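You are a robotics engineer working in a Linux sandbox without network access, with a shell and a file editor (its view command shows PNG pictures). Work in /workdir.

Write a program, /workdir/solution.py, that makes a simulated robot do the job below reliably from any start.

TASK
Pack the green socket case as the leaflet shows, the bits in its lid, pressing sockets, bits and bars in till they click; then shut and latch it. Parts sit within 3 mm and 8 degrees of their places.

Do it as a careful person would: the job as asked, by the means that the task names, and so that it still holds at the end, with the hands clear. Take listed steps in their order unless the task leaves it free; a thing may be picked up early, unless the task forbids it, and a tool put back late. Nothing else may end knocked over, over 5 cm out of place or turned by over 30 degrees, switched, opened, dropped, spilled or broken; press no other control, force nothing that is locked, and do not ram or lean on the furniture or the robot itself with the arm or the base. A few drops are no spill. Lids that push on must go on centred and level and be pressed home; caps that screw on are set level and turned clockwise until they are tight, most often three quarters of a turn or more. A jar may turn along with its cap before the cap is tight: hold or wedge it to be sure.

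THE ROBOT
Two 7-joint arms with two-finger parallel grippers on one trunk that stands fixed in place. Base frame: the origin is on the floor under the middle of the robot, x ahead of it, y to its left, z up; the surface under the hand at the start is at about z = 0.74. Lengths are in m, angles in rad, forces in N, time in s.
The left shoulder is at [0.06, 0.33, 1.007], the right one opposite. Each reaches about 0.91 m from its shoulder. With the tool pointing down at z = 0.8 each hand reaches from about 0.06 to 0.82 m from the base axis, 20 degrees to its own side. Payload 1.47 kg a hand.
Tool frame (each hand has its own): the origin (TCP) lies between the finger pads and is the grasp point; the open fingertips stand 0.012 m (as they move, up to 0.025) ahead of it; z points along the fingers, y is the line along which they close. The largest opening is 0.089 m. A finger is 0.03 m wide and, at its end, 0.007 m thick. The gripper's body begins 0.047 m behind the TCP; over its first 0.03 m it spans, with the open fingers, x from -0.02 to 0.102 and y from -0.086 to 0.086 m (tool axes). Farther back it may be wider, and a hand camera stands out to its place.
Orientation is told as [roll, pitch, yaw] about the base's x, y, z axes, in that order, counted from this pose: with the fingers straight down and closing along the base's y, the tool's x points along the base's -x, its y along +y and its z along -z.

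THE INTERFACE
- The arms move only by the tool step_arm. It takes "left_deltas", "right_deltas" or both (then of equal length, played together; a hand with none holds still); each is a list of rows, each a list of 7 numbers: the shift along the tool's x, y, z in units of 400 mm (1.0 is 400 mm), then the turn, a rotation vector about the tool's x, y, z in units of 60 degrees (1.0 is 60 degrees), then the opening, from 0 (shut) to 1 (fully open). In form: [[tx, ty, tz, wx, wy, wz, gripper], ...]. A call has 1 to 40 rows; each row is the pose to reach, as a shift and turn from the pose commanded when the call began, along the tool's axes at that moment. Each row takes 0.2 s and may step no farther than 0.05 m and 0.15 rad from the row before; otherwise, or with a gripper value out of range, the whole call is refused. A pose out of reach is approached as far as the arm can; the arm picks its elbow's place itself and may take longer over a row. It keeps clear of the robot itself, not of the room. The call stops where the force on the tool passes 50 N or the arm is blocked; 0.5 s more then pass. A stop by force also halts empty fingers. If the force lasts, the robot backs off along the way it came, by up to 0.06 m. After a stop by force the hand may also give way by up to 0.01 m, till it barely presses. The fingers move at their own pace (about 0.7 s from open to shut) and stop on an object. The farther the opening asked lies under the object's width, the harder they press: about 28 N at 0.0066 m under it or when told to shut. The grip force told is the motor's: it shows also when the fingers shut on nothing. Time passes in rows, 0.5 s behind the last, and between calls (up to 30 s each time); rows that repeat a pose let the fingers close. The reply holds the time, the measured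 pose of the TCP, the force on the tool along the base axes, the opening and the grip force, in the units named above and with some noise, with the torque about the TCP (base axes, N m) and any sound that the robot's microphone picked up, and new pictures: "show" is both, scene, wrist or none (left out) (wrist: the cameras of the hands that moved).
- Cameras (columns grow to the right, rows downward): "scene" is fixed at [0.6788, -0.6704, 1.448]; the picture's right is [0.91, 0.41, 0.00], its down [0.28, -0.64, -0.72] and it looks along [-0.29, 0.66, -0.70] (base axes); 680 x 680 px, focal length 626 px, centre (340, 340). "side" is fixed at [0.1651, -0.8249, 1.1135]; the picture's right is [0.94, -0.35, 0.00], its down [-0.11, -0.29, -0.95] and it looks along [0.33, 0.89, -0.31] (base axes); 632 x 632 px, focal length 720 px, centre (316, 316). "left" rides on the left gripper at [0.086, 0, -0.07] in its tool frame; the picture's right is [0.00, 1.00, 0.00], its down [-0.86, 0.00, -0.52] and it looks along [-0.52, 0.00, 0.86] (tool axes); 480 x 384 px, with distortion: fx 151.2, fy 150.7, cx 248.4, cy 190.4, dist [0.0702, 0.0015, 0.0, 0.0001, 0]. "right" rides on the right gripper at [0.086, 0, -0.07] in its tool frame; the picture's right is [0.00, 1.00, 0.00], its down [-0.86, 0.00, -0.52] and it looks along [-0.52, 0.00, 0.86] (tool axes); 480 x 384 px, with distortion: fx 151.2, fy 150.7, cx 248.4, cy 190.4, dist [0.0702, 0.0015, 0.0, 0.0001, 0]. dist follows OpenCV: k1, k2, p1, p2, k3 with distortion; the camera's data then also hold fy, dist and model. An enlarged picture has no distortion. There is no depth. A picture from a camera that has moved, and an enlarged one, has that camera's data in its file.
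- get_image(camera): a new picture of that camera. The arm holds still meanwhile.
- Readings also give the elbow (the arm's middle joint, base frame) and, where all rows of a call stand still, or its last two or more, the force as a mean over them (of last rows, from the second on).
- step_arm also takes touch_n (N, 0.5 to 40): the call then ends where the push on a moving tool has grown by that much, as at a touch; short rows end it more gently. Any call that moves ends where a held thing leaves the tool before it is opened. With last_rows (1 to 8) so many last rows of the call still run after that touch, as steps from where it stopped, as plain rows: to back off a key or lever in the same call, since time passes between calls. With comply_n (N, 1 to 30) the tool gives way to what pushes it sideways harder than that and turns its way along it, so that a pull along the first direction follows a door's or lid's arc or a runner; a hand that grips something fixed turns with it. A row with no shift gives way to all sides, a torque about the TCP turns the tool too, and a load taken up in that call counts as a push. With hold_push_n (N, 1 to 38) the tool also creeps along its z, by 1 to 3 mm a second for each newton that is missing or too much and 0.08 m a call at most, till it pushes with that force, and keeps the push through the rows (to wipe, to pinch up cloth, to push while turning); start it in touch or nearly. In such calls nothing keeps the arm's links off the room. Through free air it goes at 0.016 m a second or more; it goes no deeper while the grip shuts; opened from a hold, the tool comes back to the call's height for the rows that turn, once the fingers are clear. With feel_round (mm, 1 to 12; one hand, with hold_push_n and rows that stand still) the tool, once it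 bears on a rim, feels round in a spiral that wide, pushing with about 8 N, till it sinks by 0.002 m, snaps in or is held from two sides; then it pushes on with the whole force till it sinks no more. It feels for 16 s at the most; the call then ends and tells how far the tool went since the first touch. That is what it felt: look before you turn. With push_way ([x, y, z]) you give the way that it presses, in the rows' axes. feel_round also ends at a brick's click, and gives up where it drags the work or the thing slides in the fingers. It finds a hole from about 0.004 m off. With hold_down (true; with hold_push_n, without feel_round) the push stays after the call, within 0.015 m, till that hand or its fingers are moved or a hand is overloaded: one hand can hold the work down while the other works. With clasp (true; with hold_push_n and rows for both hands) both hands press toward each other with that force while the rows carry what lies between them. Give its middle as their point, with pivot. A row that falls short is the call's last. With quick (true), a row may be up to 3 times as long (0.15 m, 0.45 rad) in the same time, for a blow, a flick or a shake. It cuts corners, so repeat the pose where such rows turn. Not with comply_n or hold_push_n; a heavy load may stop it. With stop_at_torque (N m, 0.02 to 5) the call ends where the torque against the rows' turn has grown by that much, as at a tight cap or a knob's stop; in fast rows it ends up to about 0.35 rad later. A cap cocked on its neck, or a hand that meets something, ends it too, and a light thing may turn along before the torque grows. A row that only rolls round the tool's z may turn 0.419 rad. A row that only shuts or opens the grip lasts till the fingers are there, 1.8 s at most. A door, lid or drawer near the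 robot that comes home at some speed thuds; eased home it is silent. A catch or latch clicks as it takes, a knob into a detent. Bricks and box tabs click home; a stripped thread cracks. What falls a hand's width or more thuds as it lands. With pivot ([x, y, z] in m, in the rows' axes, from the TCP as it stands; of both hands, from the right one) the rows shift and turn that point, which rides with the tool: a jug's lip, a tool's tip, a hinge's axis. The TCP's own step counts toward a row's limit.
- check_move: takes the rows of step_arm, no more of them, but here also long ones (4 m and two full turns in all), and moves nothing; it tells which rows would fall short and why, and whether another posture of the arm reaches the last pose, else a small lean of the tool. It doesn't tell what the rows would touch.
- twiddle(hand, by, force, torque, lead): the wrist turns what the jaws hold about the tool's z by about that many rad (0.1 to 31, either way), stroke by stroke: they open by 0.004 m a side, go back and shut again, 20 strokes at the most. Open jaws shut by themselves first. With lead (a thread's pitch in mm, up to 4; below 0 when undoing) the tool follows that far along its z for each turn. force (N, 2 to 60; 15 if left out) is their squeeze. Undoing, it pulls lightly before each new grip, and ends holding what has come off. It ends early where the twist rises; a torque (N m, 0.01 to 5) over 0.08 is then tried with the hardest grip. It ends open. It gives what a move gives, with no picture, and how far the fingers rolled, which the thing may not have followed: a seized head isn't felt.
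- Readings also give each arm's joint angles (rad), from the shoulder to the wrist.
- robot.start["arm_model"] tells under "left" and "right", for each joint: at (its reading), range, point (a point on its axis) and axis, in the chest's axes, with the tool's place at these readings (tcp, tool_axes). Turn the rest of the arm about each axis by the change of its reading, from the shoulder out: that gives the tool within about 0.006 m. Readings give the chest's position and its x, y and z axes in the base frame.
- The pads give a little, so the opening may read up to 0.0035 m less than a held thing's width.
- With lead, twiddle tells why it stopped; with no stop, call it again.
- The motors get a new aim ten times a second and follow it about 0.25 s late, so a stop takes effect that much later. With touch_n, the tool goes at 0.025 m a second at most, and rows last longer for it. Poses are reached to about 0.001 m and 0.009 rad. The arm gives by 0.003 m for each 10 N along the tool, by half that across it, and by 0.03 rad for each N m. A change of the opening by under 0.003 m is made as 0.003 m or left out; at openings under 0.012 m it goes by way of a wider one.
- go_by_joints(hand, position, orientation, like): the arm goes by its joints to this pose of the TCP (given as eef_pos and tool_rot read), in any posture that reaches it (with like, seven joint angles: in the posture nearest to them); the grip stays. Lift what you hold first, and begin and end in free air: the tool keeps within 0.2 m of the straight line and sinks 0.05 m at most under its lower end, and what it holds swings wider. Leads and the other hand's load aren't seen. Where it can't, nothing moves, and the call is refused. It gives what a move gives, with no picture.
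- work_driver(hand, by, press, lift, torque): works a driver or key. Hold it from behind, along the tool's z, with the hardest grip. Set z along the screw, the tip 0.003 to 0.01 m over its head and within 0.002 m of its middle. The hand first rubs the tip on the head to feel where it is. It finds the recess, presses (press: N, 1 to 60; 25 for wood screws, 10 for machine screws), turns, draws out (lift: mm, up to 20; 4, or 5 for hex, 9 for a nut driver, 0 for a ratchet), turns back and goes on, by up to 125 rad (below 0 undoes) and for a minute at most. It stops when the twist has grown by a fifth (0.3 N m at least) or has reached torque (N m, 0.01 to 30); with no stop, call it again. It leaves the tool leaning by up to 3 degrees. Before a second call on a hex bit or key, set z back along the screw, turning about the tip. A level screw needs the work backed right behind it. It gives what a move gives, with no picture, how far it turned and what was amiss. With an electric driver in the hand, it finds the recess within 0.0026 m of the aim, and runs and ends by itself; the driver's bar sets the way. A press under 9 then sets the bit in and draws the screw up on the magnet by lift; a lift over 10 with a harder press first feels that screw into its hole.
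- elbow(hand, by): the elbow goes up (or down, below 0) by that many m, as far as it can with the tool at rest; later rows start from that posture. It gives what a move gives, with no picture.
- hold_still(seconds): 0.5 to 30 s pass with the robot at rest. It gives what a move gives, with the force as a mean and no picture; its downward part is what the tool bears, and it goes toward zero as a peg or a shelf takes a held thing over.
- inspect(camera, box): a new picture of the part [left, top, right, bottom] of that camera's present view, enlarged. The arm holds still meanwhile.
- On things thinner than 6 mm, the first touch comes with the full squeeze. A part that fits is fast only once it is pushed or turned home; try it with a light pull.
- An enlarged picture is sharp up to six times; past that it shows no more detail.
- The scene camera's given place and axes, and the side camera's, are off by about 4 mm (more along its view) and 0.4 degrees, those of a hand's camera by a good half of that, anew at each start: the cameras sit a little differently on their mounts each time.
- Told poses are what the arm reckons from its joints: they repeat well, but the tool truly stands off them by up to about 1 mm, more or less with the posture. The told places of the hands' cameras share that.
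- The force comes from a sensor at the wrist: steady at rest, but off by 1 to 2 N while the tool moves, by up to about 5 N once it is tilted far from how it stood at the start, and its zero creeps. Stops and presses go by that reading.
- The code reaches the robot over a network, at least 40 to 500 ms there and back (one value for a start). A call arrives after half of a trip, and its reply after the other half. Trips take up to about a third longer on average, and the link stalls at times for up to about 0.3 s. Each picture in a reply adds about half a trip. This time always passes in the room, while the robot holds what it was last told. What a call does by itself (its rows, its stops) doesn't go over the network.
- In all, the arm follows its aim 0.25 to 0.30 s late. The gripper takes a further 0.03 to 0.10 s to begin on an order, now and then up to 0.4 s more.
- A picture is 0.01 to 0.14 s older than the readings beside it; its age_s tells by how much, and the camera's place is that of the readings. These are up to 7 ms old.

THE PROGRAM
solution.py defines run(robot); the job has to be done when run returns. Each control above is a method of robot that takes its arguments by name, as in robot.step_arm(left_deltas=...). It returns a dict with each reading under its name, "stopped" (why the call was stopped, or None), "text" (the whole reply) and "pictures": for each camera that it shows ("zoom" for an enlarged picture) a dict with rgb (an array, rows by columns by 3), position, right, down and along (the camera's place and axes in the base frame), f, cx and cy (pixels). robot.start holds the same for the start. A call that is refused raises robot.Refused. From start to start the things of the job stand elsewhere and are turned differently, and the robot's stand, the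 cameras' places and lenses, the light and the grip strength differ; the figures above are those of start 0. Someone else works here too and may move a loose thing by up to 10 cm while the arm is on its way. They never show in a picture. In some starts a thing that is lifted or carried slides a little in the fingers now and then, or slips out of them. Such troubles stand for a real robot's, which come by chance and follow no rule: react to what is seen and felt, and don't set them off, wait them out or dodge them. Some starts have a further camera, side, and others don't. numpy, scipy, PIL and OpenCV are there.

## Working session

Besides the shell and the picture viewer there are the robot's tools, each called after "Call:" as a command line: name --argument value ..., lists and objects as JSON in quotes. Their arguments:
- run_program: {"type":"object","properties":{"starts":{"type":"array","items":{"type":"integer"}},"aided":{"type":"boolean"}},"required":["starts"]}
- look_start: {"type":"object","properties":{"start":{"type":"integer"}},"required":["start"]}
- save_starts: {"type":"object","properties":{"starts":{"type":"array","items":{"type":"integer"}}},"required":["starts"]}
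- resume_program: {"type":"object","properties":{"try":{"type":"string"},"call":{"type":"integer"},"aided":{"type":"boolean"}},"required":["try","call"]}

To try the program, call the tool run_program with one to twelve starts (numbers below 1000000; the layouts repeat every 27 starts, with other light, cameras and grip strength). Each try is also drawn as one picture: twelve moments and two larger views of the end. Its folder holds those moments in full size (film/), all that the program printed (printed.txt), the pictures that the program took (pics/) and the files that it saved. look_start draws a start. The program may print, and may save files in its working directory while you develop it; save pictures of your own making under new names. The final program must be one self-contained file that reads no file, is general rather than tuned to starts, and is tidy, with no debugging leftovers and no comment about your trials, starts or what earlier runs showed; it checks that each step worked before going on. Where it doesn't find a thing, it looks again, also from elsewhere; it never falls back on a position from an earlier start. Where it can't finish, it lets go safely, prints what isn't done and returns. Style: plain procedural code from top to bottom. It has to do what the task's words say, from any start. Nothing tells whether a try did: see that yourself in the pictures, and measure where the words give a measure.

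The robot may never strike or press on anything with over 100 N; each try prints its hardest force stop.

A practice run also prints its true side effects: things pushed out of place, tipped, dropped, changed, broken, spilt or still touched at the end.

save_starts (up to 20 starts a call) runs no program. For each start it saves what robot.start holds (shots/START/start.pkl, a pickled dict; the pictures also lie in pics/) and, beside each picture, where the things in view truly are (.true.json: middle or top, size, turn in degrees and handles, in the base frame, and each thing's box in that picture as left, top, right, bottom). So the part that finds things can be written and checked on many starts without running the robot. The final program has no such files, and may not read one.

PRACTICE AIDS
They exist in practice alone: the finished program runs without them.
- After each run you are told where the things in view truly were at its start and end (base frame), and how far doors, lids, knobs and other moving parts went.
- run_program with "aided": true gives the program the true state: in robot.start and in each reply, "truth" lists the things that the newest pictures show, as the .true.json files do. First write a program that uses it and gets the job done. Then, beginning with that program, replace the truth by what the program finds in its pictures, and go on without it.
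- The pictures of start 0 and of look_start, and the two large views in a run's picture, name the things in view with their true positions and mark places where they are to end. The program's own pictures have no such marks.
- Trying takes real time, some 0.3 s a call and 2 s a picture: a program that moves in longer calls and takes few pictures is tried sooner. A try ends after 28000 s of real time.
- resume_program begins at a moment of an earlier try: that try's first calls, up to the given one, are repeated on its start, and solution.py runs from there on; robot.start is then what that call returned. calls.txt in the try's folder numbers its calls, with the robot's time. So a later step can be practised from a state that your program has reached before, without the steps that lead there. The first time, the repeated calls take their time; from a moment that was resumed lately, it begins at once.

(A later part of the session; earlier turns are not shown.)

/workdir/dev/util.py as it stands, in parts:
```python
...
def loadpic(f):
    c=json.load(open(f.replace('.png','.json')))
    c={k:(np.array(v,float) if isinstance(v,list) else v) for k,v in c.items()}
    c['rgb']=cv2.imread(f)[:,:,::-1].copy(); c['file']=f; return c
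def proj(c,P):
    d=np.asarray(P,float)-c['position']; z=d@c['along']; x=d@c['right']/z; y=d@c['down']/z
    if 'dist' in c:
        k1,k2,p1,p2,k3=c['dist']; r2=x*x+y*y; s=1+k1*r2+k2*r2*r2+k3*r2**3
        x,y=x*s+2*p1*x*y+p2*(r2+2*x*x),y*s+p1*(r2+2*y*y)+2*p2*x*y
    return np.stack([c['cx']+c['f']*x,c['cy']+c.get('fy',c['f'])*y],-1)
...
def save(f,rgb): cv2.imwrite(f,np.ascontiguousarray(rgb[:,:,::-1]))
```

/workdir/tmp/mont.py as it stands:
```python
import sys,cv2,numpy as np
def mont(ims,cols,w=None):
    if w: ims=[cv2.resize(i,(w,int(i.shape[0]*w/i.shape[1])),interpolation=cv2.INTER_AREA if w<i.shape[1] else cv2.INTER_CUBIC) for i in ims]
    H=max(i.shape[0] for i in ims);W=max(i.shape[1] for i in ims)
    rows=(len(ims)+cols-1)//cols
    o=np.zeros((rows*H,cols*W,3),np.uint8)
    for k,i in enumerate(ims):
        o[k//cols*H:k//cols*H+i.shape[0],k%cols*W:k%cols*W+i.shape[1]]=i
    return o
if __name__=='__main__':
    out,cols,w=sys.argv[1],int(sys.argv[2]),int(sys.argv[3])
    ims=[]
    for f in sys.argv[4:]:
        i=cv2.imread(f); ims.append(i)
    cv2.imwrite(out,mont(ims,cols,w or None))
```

Call:
run_program --starts '[0]'

```text
start 0: the program ran to its end; ended at 111 s after 65 calls; force stops 0; side effects: none; picture: runs/005_start0/film.png
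truly, at the start (base frame, m): green socket case middle [0.447, 0.04, 0.753], turned -88.0 degrees; large ratchet middle [0.607, -0.206, 0.753], turned -93.0 degrees; ten millimetre socket middle [0.329, 0.154, 0.748], turned 67.0 degrees; eleven millimetre socket middle [0.393, 0.301, 0.749], turned -73.0 degrees; twelve millimetre socket middle [0.674, 0.356, 0.749], turned 118.0 degrees; thirteen millimetre socket middle [0.468, 0.422, 0.75], turned 18.0 degrees; fourteen millimetre socket middle [0.717, 0.12, 0.75], turned -100.0 degrees; fifteen millimetre socket middle [0.544, 0.35, 0.751], turned -51.0 degrees; seventeen millimetre socket middle [0.443, 0.289, 0.752], turned -118.0 degrees; nineteen millimetre socket middle [0.36, 0.247, 0.755], turned 79.0 degrees; red bit socket middle [0.437, -0.341, 0.749], turned 49.0 degrees; orange bit socket middle [0.481, -0.194, 0.749], turned -36.0 degrees; yellow bit socket middle [0.348, -0.167, 0.749], turned 112.0 degrees; green bit socket middle [0.532, -0.361, 0.749], turned 130.0 degrees; blue bit socket middle [0.458, -0.256, 0.749], turned 56.0 degrees; purple bit socket middle [0.375, -0.347, 0.749], turned -4.0 degrees
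truly, at the end (base frame, m): green socket case middle [0.447, 0.04, 0.753], turned -88.0 degrees; large ratchet middle [0.607, -0.206, 0.753], turned -93.0 degrees; ten millimetre socket middle [0.329, 0.154, 0.748], turned 67.0 degrees; eleven millimetre socket middle [0.393, 0.301, 0.749], turned -73.0 degrees; twelve millimetre socket middle [0.674, 0.356, 0.749], turned 118.0 degrees; thirteen millimetre socket middle [0.468, 0.422, 0.75], turned 18.0 degrees; fourteen millimetre socket middle [0.717, 0.12, 0.75], turned -100.0 degrees; fifteen millimetre socket middle [0.544, 0.35, 0.751], turned -51.0 degrees; seventeen millimetre socket middle [0.443, 0.289, 0.752], turned -118.0 degrees; nineteen millimetre socket middle [0.36, 0.247, 0.755], turned 79.0 degrees; red bit socket middle [0.437, -0.341, 0.749], turned 49.0 degrees; orange bit socket middle [0.481, -0.194, 0.749], turned -36.0 degrees; yellow bit socket middle [0.348, -0.167, 0.749], turned 112.0 degrees; green bit socket middle [0.532, -0.361, 0.749], turned 130.0 degrees; blue bit socket middle [0.458, -0.256, 0.749], turned 56.0 degrees; purple bit socket middle [0.375, -0.347, 0.749], turned -4.0 degrees
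 [-0.001, -0.004, -1.567] [0.1, 0.0, 0.0] [ 0.4492 -0.2445  0.9694]
right real 49.3 t 65.7 aim [ 0.45 -0.33  0.9 ] err [-0.5 -0.1  0.2] [-0.23  0.06  0.22] F [0.1, 0.1, 0.0] w 0.027 0.1 None q [0.134, -0.178, -0.131, 2.435, -0.035, 0.885, -1.546]
right real 49.7 t 66.6 aim [ 0.4505 -0.33    0.9   ] err [0.3 0.2 0.2] [-0.23  0.06  0.22] F [0.2, 0.0, -0.1] w 0.027 0.1 None q [0.136, -0.175, -0.131, 2.431, -0.033, 0.885, -1.546]
right real 50.3 t 67.5 aim [ 0.451 -0.33   0.9  ] err [-0.3  0.2  0.1] [-0.23  0.06  0.22] F [0.2, -0.1, -0.2] w 0.027 0.1 None q [0.136, -0.175, -0.131, 2.431, -0.033, 0.885, -1.546]
right real 50.7 t 68.3 aim [ 0.4515 -0.33    0.9   ] err [ 0.7 -0.3  0.1] [-0.23  0.06  0.22] F [0.3, 0.1, -0.1] w 0.027 0.0 None q [0.134, -0.169, -0.133, 2.426, -0.033, 0.885, -1.548]
right real 51.1 t 69.2 aim [ 0.452 -0.33   0.9  ] err [ 0.  -0.2  0.1] [-0.23  0.06  0.22] F [0.2, 0.1, -0.1] w 0.027 0.0 None q [0.134, -0.169, -0.133, 2.428, -0.033, 0.885, -1.548]
right real 51.5 t 70.1 aim [ 0.4525 -0.33    0.9   ] err [-0.5 -0.2  0.1] [-0.23  0.06  0.22] F [0.2, -0.1, 0.0] w 0.027 0.1 None q [0.134, -0.169, -0.133, 2.428, -0.033, 0.885, -1.548]
right real 51.9 t 70.9 aim [ 0.453 -0.33   0.9  ] err [-0.1  0.  -0.1] [-0.23  0.06  0.22] F [0.2, -0.1, 0.1] w 0.027 0.0 None q [0.136, -0.166, -0.131, 2.424, -0.033, 0.885, -1.548]
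right real 52.4 t 71.8 aim [ 0.4535 -0.33    0.9   ] err [-0.7  0.  -0.1] [-0.23  0.06  0.22] F [0.3, -0.1, 0.1] w 0.027 0.1 None q [0.136, -0.168, -0.131, 2.424, -0.033, 0.885, -1.548]
right GOJ real 53.0 t 72.8 aim [ 0.45 -0.33  0.9 ] err [ 0.2  0.3 -0.1] [-0.23  0.06  0.22] None q [0.136, -0.176, -0.131, 2.433, -0.035, 0.885, -1.545] [0, -0.3, 0, 2.5, 0, 0.9, -1.57]
right GOJ real 55.1 t 77.1 aim [ 0.45 -0.33  0.9 ] err [-0.2  0.2 -0.2] [-0.11 -0.    0.07] None q [-0.059, -0.178, 0.059, 2.436, 0.01, 0.881, 1.562] [0, -0.3, 0, 2.5, 0, 0.9, 1.57]
right GOJ real 56.6 t 79.8 aim [0.5 0.  0.9] err [ 0.4 -0.5 -0.5] [-0.11 -0.17  0.09] None q [0.712, 0.33, -0.077, 1.817, 0.024, 0.995, 0.625] [0.6, 0, 0, 2.2, 0, 0.9, 0.6]
{'stopped': None, 'text': 'right hand would fall short: row 2, 3 (row 2: joint 7 at its end (1 is at the shoulder); short by 0.001 m and 1.012 rad; no clear posture reaches the last pose from here)', 'right hand would fall short': 'row 2, 3 (row 2: joint 7 at its end (1 is at the shoulder); short by 0.001 m and 1.012 rad; no clear posture reaches the last pose from here)', 'pictures': {}}
30 s took 12.016536951065063
```

```bash
cd /workdir; cat runs/005_start0/printed.txt | cut -c1-330; ls runs/005_start0/pics/*.png | xargs -n1 basename | tr '\n' ' '
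```

```text
left real 1.1 t 2.4 aim [0.3  0.45 1.  ] err [ 0.3 -0.8 -0.6] [ 0.   -0.11  0.  ] F [0.1, -0.1, 0.1] w 0.0889 0.0 None q [0.586, -1.068, -0.703, 2.52, -0.602, 1.567, -2.941]
right real 2.8 t 4.9 aim [ 0.3697 -0.2731  1.0535] err [-0.3  0.   0. ] [0.04 0.11 0.12] F [-0.1, 0.2, -0.1] w 0.0889 0.1 None q [0.888, -0.67, -0.511, 2.292, -0.309, 1.461, -2.279]
POSE [0.3694, -0.2731, 1.0535] [0.0, 0.002, -0.353] 0.0889 [ 0.2893 -0.2441  1.1235]
right real 6.0 t 7.5 aim [ 0.3697 -0.2731  1.0535] err [-0.3  0.   0. ] [0.04 0.11 0.12] F [0.0, 0.2, -0.1] w 0.0448 0.0 None q [0.888, -0.67, -0.511, 2.292, -0.309, 1.461, -2.279]
POSE [0.3694, -0.2731, 1.0535] [0.0, 0.002, -0.353] 0.0448 [ 0.2893 -0.244   1.1235]
right real 8.5 t 10.0 aim [ 0.3697 -0.2731  1.0535] err [-0.3  0.   0. ] [0.04 0.11 0.12] F [-0.1, 0.1, -0.1] w 0.0201 0.1 None q [0.888, -0.67, -0.511, 2.292, -0.309, 1.461, -2.279]
POSE [0.3694, -0.2731, 1.0535] [0.0, 0.002, -0.353] 0.0201 [ 0.2893 -0.244   1.1235]
right real 11.6 t 12.4 aim [ 0.3697 -0.2731  1.0535] err [-0.3  0.   0. ] [0.04 0.11 0.12] F [0.0, 0.2, 0.0] w 0.0 22.2 None q [0.888, -0.67, -0.511, 2.292, -0.309, 1.461, -2.279]
POSE [0.3694, -0.2731, 1.0535] [0.0, 0.002, -0.353] 0.0 [ 0.2893 -0.2441  1.1235]
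right real 14.8 t 16.6 aim [ 0.3697 -0.2731  1.0535] err [ 0.1 -0.2  0.3] [-0.08 -0.21  0.05] F [0.1, -0.2, 0.0] w 0.0889 0.0 None q [0.515, -0.586, -0.25, 2.304, -0.14, 1.408, -0.888]
POSE [0.3698, -0.2733, 1.0538] [0.004, 0.0, -1.925] 0.0889 [ 0.3986 -0.193   1.1236]
right real 17.8 t 19.3 aim [ 0.3697 -0.2731  1.0535] err [ 0.1 -0.2  0.3] [-0.08 -0.21  0.05] F [0.1, 0.0, 0.0] w 0.0448 0.1 None q [0.515, -0.586, -0.25, 2.304, -0.14, 1.408, -0.888]
POSE [0.3698, -0.2733, 1.0538] [0.004, 0.0, -1.925] 0.0448 [ 0.3986 -0.193   1.1235]
right real 20.1 t 21.5 aim [ 0.3697 -0.2731  1.0535] err [ 0.1 -0.2  0.3] [-0.08 -0.21  0.05] F [0.1, -0.1, -0.1] w 0.0198 0.1 None q [0.515, -0.586, -0.25, 2.304, -0.14, 1.408, -0.888]
POSE [0.3698, -0.2733, 1.0538] [0.004, 0.0, -1.925] 0.0198 [ 0.3986 -0.193   1.1235]
right real 23.0 t 23.9 aim [ 0.3697 -0.2731  1.0535] err [ 0.1 -0.2  0.3] [-0.08 -0.21  0.05] F [0.1, -0.1, 0.0] w 0.0 23.2 None q [0.515, -0.586, -0.25, 2.304, -0.141, 1.408, -0.888]
POSE [0.3698, -0.2733, 1.0538] [0.004, 0.0, -1.925] 0.0 [ 0.3986 -0.193   1.1235]
right real 25.4 t 26.0 aim [ 0.3697 -0.2731  0.8535] err [ 0.3 -0.3  0.3] [-0.11  0.04 -0.06] F [0.3, 0.0, -0.1] w 0.027 0.1 None q [0.496, -0.363, -0.328, 2.742, -0.171, 0.752, -0.904]
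POSE [0.37, -0.2734, 0.8538] [0.0, -0.002, -1.927] 0.027
right real 28.7 t 29.5 aim [ 0.3697 -0.2731  0.8535] err [-0.  -0.4 -0.4] [-0.06 -0.16  0.06] F [0.1, 0.1, 0.0] w 0.027 0.0 None q [0.775, -0.415, -0.623, 2.737, -0.346, 0.777, -2.342]
POSE [0.3697, -0.2735, 0.8531] [0.0, -0.003, -0.354] 0.027
--- posture drift
right real 31.5 t 32.9 aim [ 0.45 -0.33  0.9 ] err [ 0.6 -0.3  0.4] [0.17 0.   0.1 ] F [0.1, 0.0, 0.0] w 0.027 0.0 None q [0.578, -0.208, -0.567, 2.431, -0.138, 0.89, -1.464]
right real 33.4 t 36.6 aim [ 0.45 -0.33  0.9 ] err [-0.3 -0.7  0.2] [ 0.    0.11 -0.02] F [0.1, 0.0, 0.0] w 0.027 0.0 None q [0.382, -0.188, -0.377, 2.433, -0.089, 0.888, 0.068]
right real 34.3 t 38.1 aim [ 0.45 -0.33  0.9 ] err [-0.3 -0.7  0.2] [-0.    0.11  0.09] F [0.1, 0.0, 0.0] w 0.027 0.0 None q [0.382, -0.188, -0.377, 2.433, -0.089, 0.888, 0.068]
right real 35.3 t 40.1 aim [ 0.3  -0.33  0.85] err [-0.3 -0.2 -0.1] [-0.    0.23  0.09] F [0.1, 0.1, 0.0] w 0.027 0.0 None q [0.278, -0.7, -0.33, 2.971, -0.278, 0.866, 0.202]
right real 36.9 t 43.6 aim [0.55 0.   0.85] err [ 0.1 -0.3  0. ] [-0.11 -0.11  0.02] F [-0.1, -0.1, 0.0] w 0.027 0.1 None q [0.675, 0.524, -0.098, 1.676, 0.058, 0.944, 0.557]
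right real 38.8 t 47.3 aim [0.55 0.1  0.85] err [ 0.2 -0.6 -0.3] [-0.11  0.   -0.01] F [0.1, 0.0, -0.1] w 0.027 0.0 None q [0.574, 0.754, 0.215, 1.311, -0.166, 1.096, -0.763]
right real 40.2 t 50.1 aim [ 0.35 -0.1   0.85] err [ 0.1 -0.6 -0.4] [ 0.    0.   -0.13] F [0.2, 0.0, -0.1] w 0.027 0.0 None q [0.408, -0.145, 0.264, 2.567, 0.058, 0.716, -0.944]
right real 41.7 t 52.8 aim [ 0.45 -0.33  0.9 ] err [-0.1 -0.3  0.3] [-0.11  0.   -0.13] F [0.1, 0.1, 0.0] w 0.027 0.0 None q [0.134, -0.178, -0.133, 2.435, -0.031, 0.883, -1.546]
right real 43.0 t 55.5 aim [ 0.45 -0.33  0.9 ] err [-0.2 -0.1  0.5] [-0.17 -0.23 -0.11] F [-0.2, -0.6, -0.5] w 0.027 0.1 None q [-0.002, 0.152, -0.468, 2.253, 0.89, 1.435, -2.51]
right real 44.7 t 59.0 aim [ 0.45 -0.33  0.9 ] err [-0.1 -0.1  0.4] [-0.02 -0.1   0.05] F [0.3, 0.6, -0.3] w 0.027 0.1 None q [0.175, -0.077, 0.082, 2.37, -0.578, 1.07, -0.976]
right real 45.6 t 61.0 aim [ 0.45 -0.33  0.9 ] err [-0.5 -0.2  0.2] [-0.23  0.06  0.22] F [0.0, 0.0, 0.0] w 0.027 0.0 None q [0.134, -0.178, -0.131, 2.435, -0.035, 0.885, -1.546]
62.1 [0.4495, -0.3301, 0.9002] [-0.001, -0.004, -1.567] [0.1, 0.1, 0.0] [ 0.4492 -0.2445  0.9694]
63.4 [0.4495, -0.3301, 0.9002] [-0.001, -0.004, -1.567] [0.1, 0.1, 0.0] [ 0.4492 -0.2445  0.9694]
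64.7 [0.4495, -0.3301, 0.9002] [-0.001, -0.004, -1.567] [0.1, 0.0, 0.0] [ 0.4492 -0.2445  0.9694]
right real 49.3 t 65.7 aim [ 0.45 -0.33  0.9 ] err [-0.5 -0.1  0.2] [-0.23  0.06  0.22] F [0.1, 0.1, 0.0] w 0.027 0.1 None q [0.134, -0.178, -0.131, 2.435, -0.035, 0.885, -1.546]
right real 49.7 t 66.6 aim [ 0.4505 -0.33    0.9   ] err [0.3 0.2 0.2] [-0.23  0.06  0.22] F [0.2, 0.0, -0.1] w 0.027 0.1 None q [0.136, -0.175, -0.131, 2.431, -0.033, 0.885, -1.546]
right real 50.3 t 67.5 aim [ 0.451 -0.33   0.9  ] err [-0.3  0.2  0.1] [-0.23  0.06  0.22] F [0.2, -0.1, -0.2] w 0.027 0.1 None q [0.136, -0.175, -0.131, 2.431, -0.033, 0.885, -1.546]
right real 50.7 t 68.3 aim [ 0.4515 -0.33    0.9   ] err [ 0.7 -0.3  0.1] [-0.23  0.06  0.22] F [0.3, 0.1, -0.1] w 0.027 0.0 None q [0.134, -0.169, -0.133, 2.426, -0.033, 0.885, -1.548]
right real 51.1 t 69.2 aim [ 0.452 -0.33   0.9  ] err [ 0.  -0.2  0.1] [-0.23  0.06  0.22] F [0.2, 0.1, -0.1] w 0.027 0.0 None q [0.134, -0.169, -0.133, 2.428, -0.033, 0.885, -1.548]
right real 51.5 t 70.1 aim [ 0.4525 -0.33    0.9   ] err [-0.5 -0.2  0.1] [-0.23  0.06  0.22] F [0.2, -0.1, 0.0] w 0.027 0.1 None q [0.134, -0.169, -0.133, 2.428, -0.033, 0.885, -1.548]
right real 51.9 t 70.9 aim [ 0.453 -0.33   0.9  ] err [-0.1  0.  -0.1] [-0.23  0.06  0.22] F [0.2, -0.1, 0.1] w 0.027 0.0 None q [0.136, -0.166, -0.131, 2.424, -0.033, 0.885, -1.548]
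right real 52.4 t 71.8 aim [ 0.4535 -0.33    0.9   ] err [-0.7  0.  -0.1] [-0.23  0.06  0.22] F [0.3, -0.1, 0.1] w 0.027 0.1 None q [0.136, -0.168, -0.131, 2.424, -0.033, 0.885, -1.548]
right GOJ real 53.0 t 72.8 aim [ 0.45 -0.33  0.9 ] err [ 0.2  0.3 -0.1] [-0.23  0.06  0.22] None q [0.136, -0.176, -0.131, 2.433, -0.035, 0.885, -1.545] [0, -0.3, 0, 2.5, 0, 0.9, -1.57]
right GOJ real 55.1 t 77.1 aim [ 0.45 -0.33  0.9 ] err [-0.2  0.2 -0.2] [-0.11 -0.    0.07] None q [-0.059, -0.178, 0.059, 2.436, 0.01, 0.881, 1.562] [0, -0.3, 0, 2.5, 0, 0.9, 1.57]
right GOJ real 56.6 t 79.8 aim [0.5 0.  0.9] err [ 0.4 -0.5 -0.5] [-0.11 -0.17  0.09] None q [0.712, 0.33, -0.077, 1.817, 0.024, 0.995, 0.625] [0.6, 0, 0, 2.2, 0, 0.9, 0.6]
{'stopped': None, 'text': 'right hand would fall short: row 2, 3 (row 2: joint 7 at its end (1 is at the shoulder); short by 0.001 m and 1.012 rad; no clear posture reaches the last pose from here)', 'right hand would fall short': 'row 2, 3 (row 2: joint 7 at its end (1 is at the shoulder); short by 0.001 m and 1.012 rad; no cle
30 s took 12.016536951065063
000_left.png 000_right.png 000_scene.png 000_side.png 002_right.png 003_zoom.png 005_zoom.png 006_zoom.png 007_right.png 008_zoom.png 009_zoom.png 010_right.png 011_zoom.png 013_zoom.png 014_zoom.png 015_right.png 016_zoom.png 017_zoom.png 018_right.png 020_zoom.png 021_zoom.png 022_zoom.png 023_right.png 024_zoom.png 025_zoom.png 026_right.png 027_zoom.png 029_zoom.png 030_zoom.png 031_right.png 032_zoom.png 033_zoom.png 034_scene.png 035_side.png 036_zoom.png 037_scene.png 038_side.png 039_zoom.png 057_right.png 059_right.png 061_right.png 
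```

```bash
cd /workdir; cat > tmp/grip.py <<'E'
import sys; sys.path.insert(0,'dev')
from util import *
from scipy.spatial.transform import Rotation as Rot
R0=np.diag([-1.,1,-1])
def view(f,p,rot,axis,a0,a1,z0,z1,res,off=0,grid=10):
    c=loadpic('runs/005_start0/pics/'+f); R=Rot.from_euler('xyz',rot).as_matrix()@R0
    A,Z=np.meshgrid(np.arange(a0,a1,res),np.arange(z0,z1,res))
    L=np.zeros(A.shape+(3,)); L[...,axis]=A; L[...,2]=Z; L[...,1-axis]=off
    uv=proj(c,np.array(p)+L/1000@R.T).astype(np.float32)-.5
    o=cv2.remap(c['rgb'],uv[...,0],uv[...,1],cv2.INTER_CUBIC); o=(255*(o/255.)**0.6).astype(np.uint8); g=o.copy()
    for a in range(int(np.ceil(a0/grid))*grid,a1,grid):
        x=int((a-a0)/res); cv2.line(g,(x,0),(x,9999),(0,200,255),1); cv2.putText(o,str(a),(x-8,12),0,0.35,(255,0,0),1);cv2.putText(g,str(a),(x-8,12),0,0.35,(255,0,0),1)
    for a in range(int(np.ceil(z0/grid))*grid,z1,grid):
        x=int((a-z0)/res); cv2.line(g,(0,x),(9999,x),(0,200,255),1); cv2.putText(o,str(a),(0,x),0,0.35,(255,0,0),1);cv2.putText(g,str(a),(0,x),0,0.35,(255,0,0),1)
    return cv2.addWeighted(o,.7,g,.3,0)
p1=([0.3694, -0.2731, 1.0535],[0.0, 0.002, -0.353]); p2=([0.3698, -0.2733, 1.0538],[0.004, 0.0, -1.925])
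ims=[view(f,*p1,1,-60,60,-60,40,0.25) for f in('003_zoom.png','008_zoom.png','011_zoom.png','016_zoom.png')]+[view(f,*p2,0,-60,60,-60,40,0.25,o) for f,o in(('020_zoom.png',-45),('024_zoom.png',-22),('027_zoom.png',-10),('032_zoom.png',0))]
save('tmp/a.jpg',mont(ims,4))
ims=[view('005_zoom.png',*p1,1,-130,130,-200,40,0.41,grid=20),view('013_zoom.png',*p1,1,-130,130,-200,40,0.41,grid=20),view('029_zoom.png',*p2,0,-130,130,-200,40,0.41,grid=20)]
ims+=[cv2.resize(loadpic('runs/005_start0/pics/'+f)['rgb'],(634,507)) for f in ('006_zoom.png','014_zoom.png','017_zoom.png')]
save('tmp/b.jpg',mont(ims,3))
E
python3 tmp/grip.py
```

```text
(no output)
```

View /workdir/tmp/a.jpg

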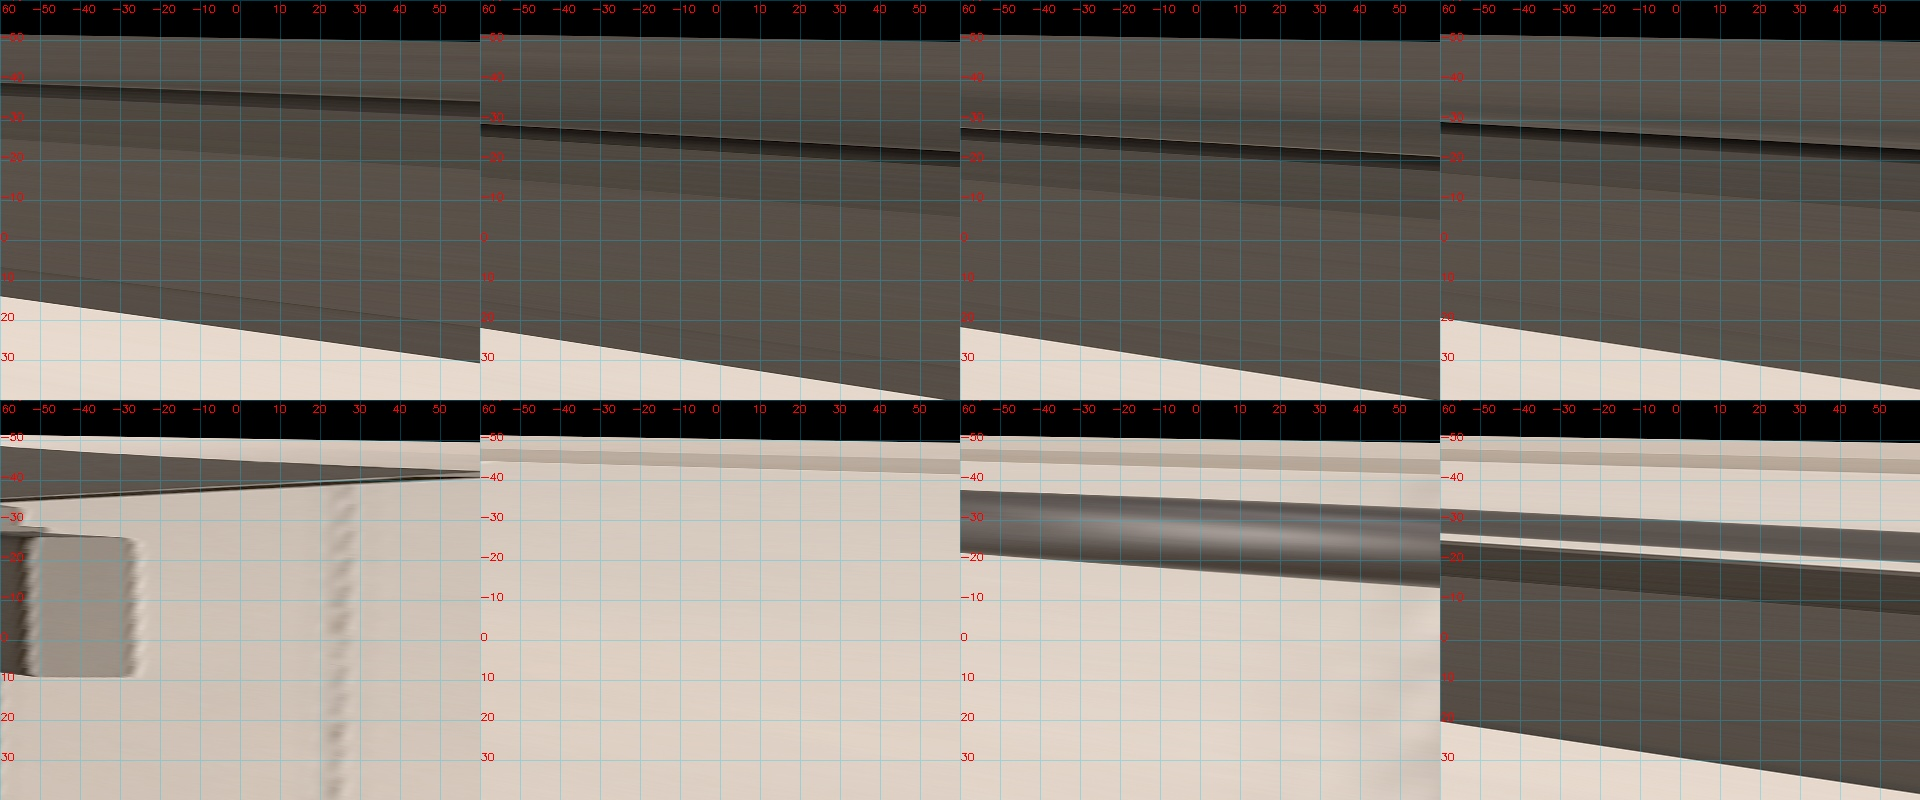

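View /workdir/tmp/b.jpg

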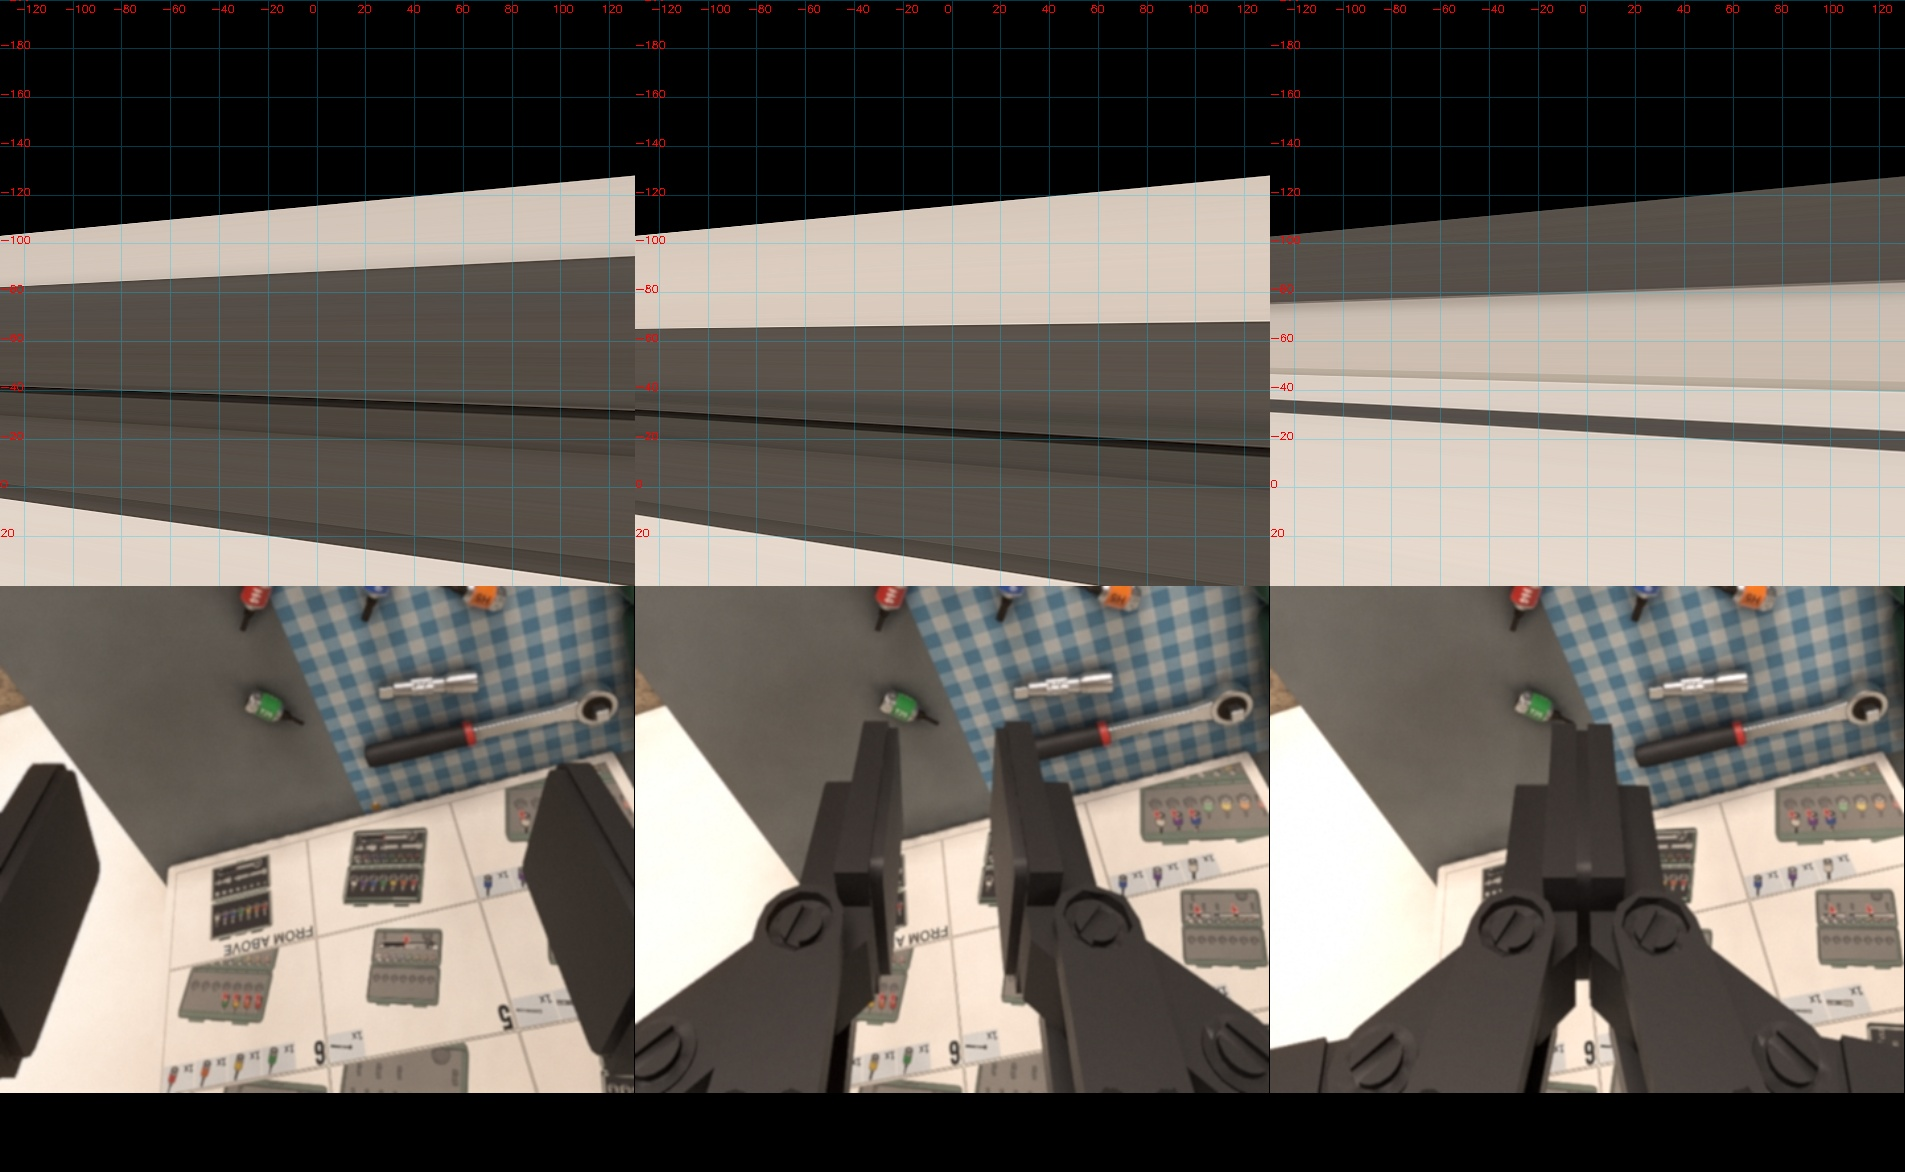

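```bash
cd /workdir; python3 - <<'E'
s=open('tmp/grip.py').read().split('ims=[')[0]
s+='''
ims=[view(f,*p1,0,-60,60,-60,40,0.25,-o) for f,o in(('003_zoom.png',45),('008_zoom.png',22),('011_zoom.png',10),('016_zoom.png',0))]+[view(f,*p2,1,-60,60,-60,40,0.25,-15) for f in('020_zoom.png','024_zoom.png','027_zoom.png','032_zoom.png')]
a=mont(ims,4)
ims=[view('013_zoom.png',*p1,0,-130,130,-200,40,0.407,grid=20),view('021_zoom.png',*p2,1,-130,130,-200,40,0.407,grid=20),view('029_zoom.png',*p2,1,-130,130,-200,40,0.407,grid=20)]
b=mont(ims,3)
save('tmp/a.jpg',np.vstack([a[:,:1917],b[:,:1917]]))
'''
open('tmp/grip.py','w').write(s)
E
python3 tmp/grip.py
```

```text
(no output)
```

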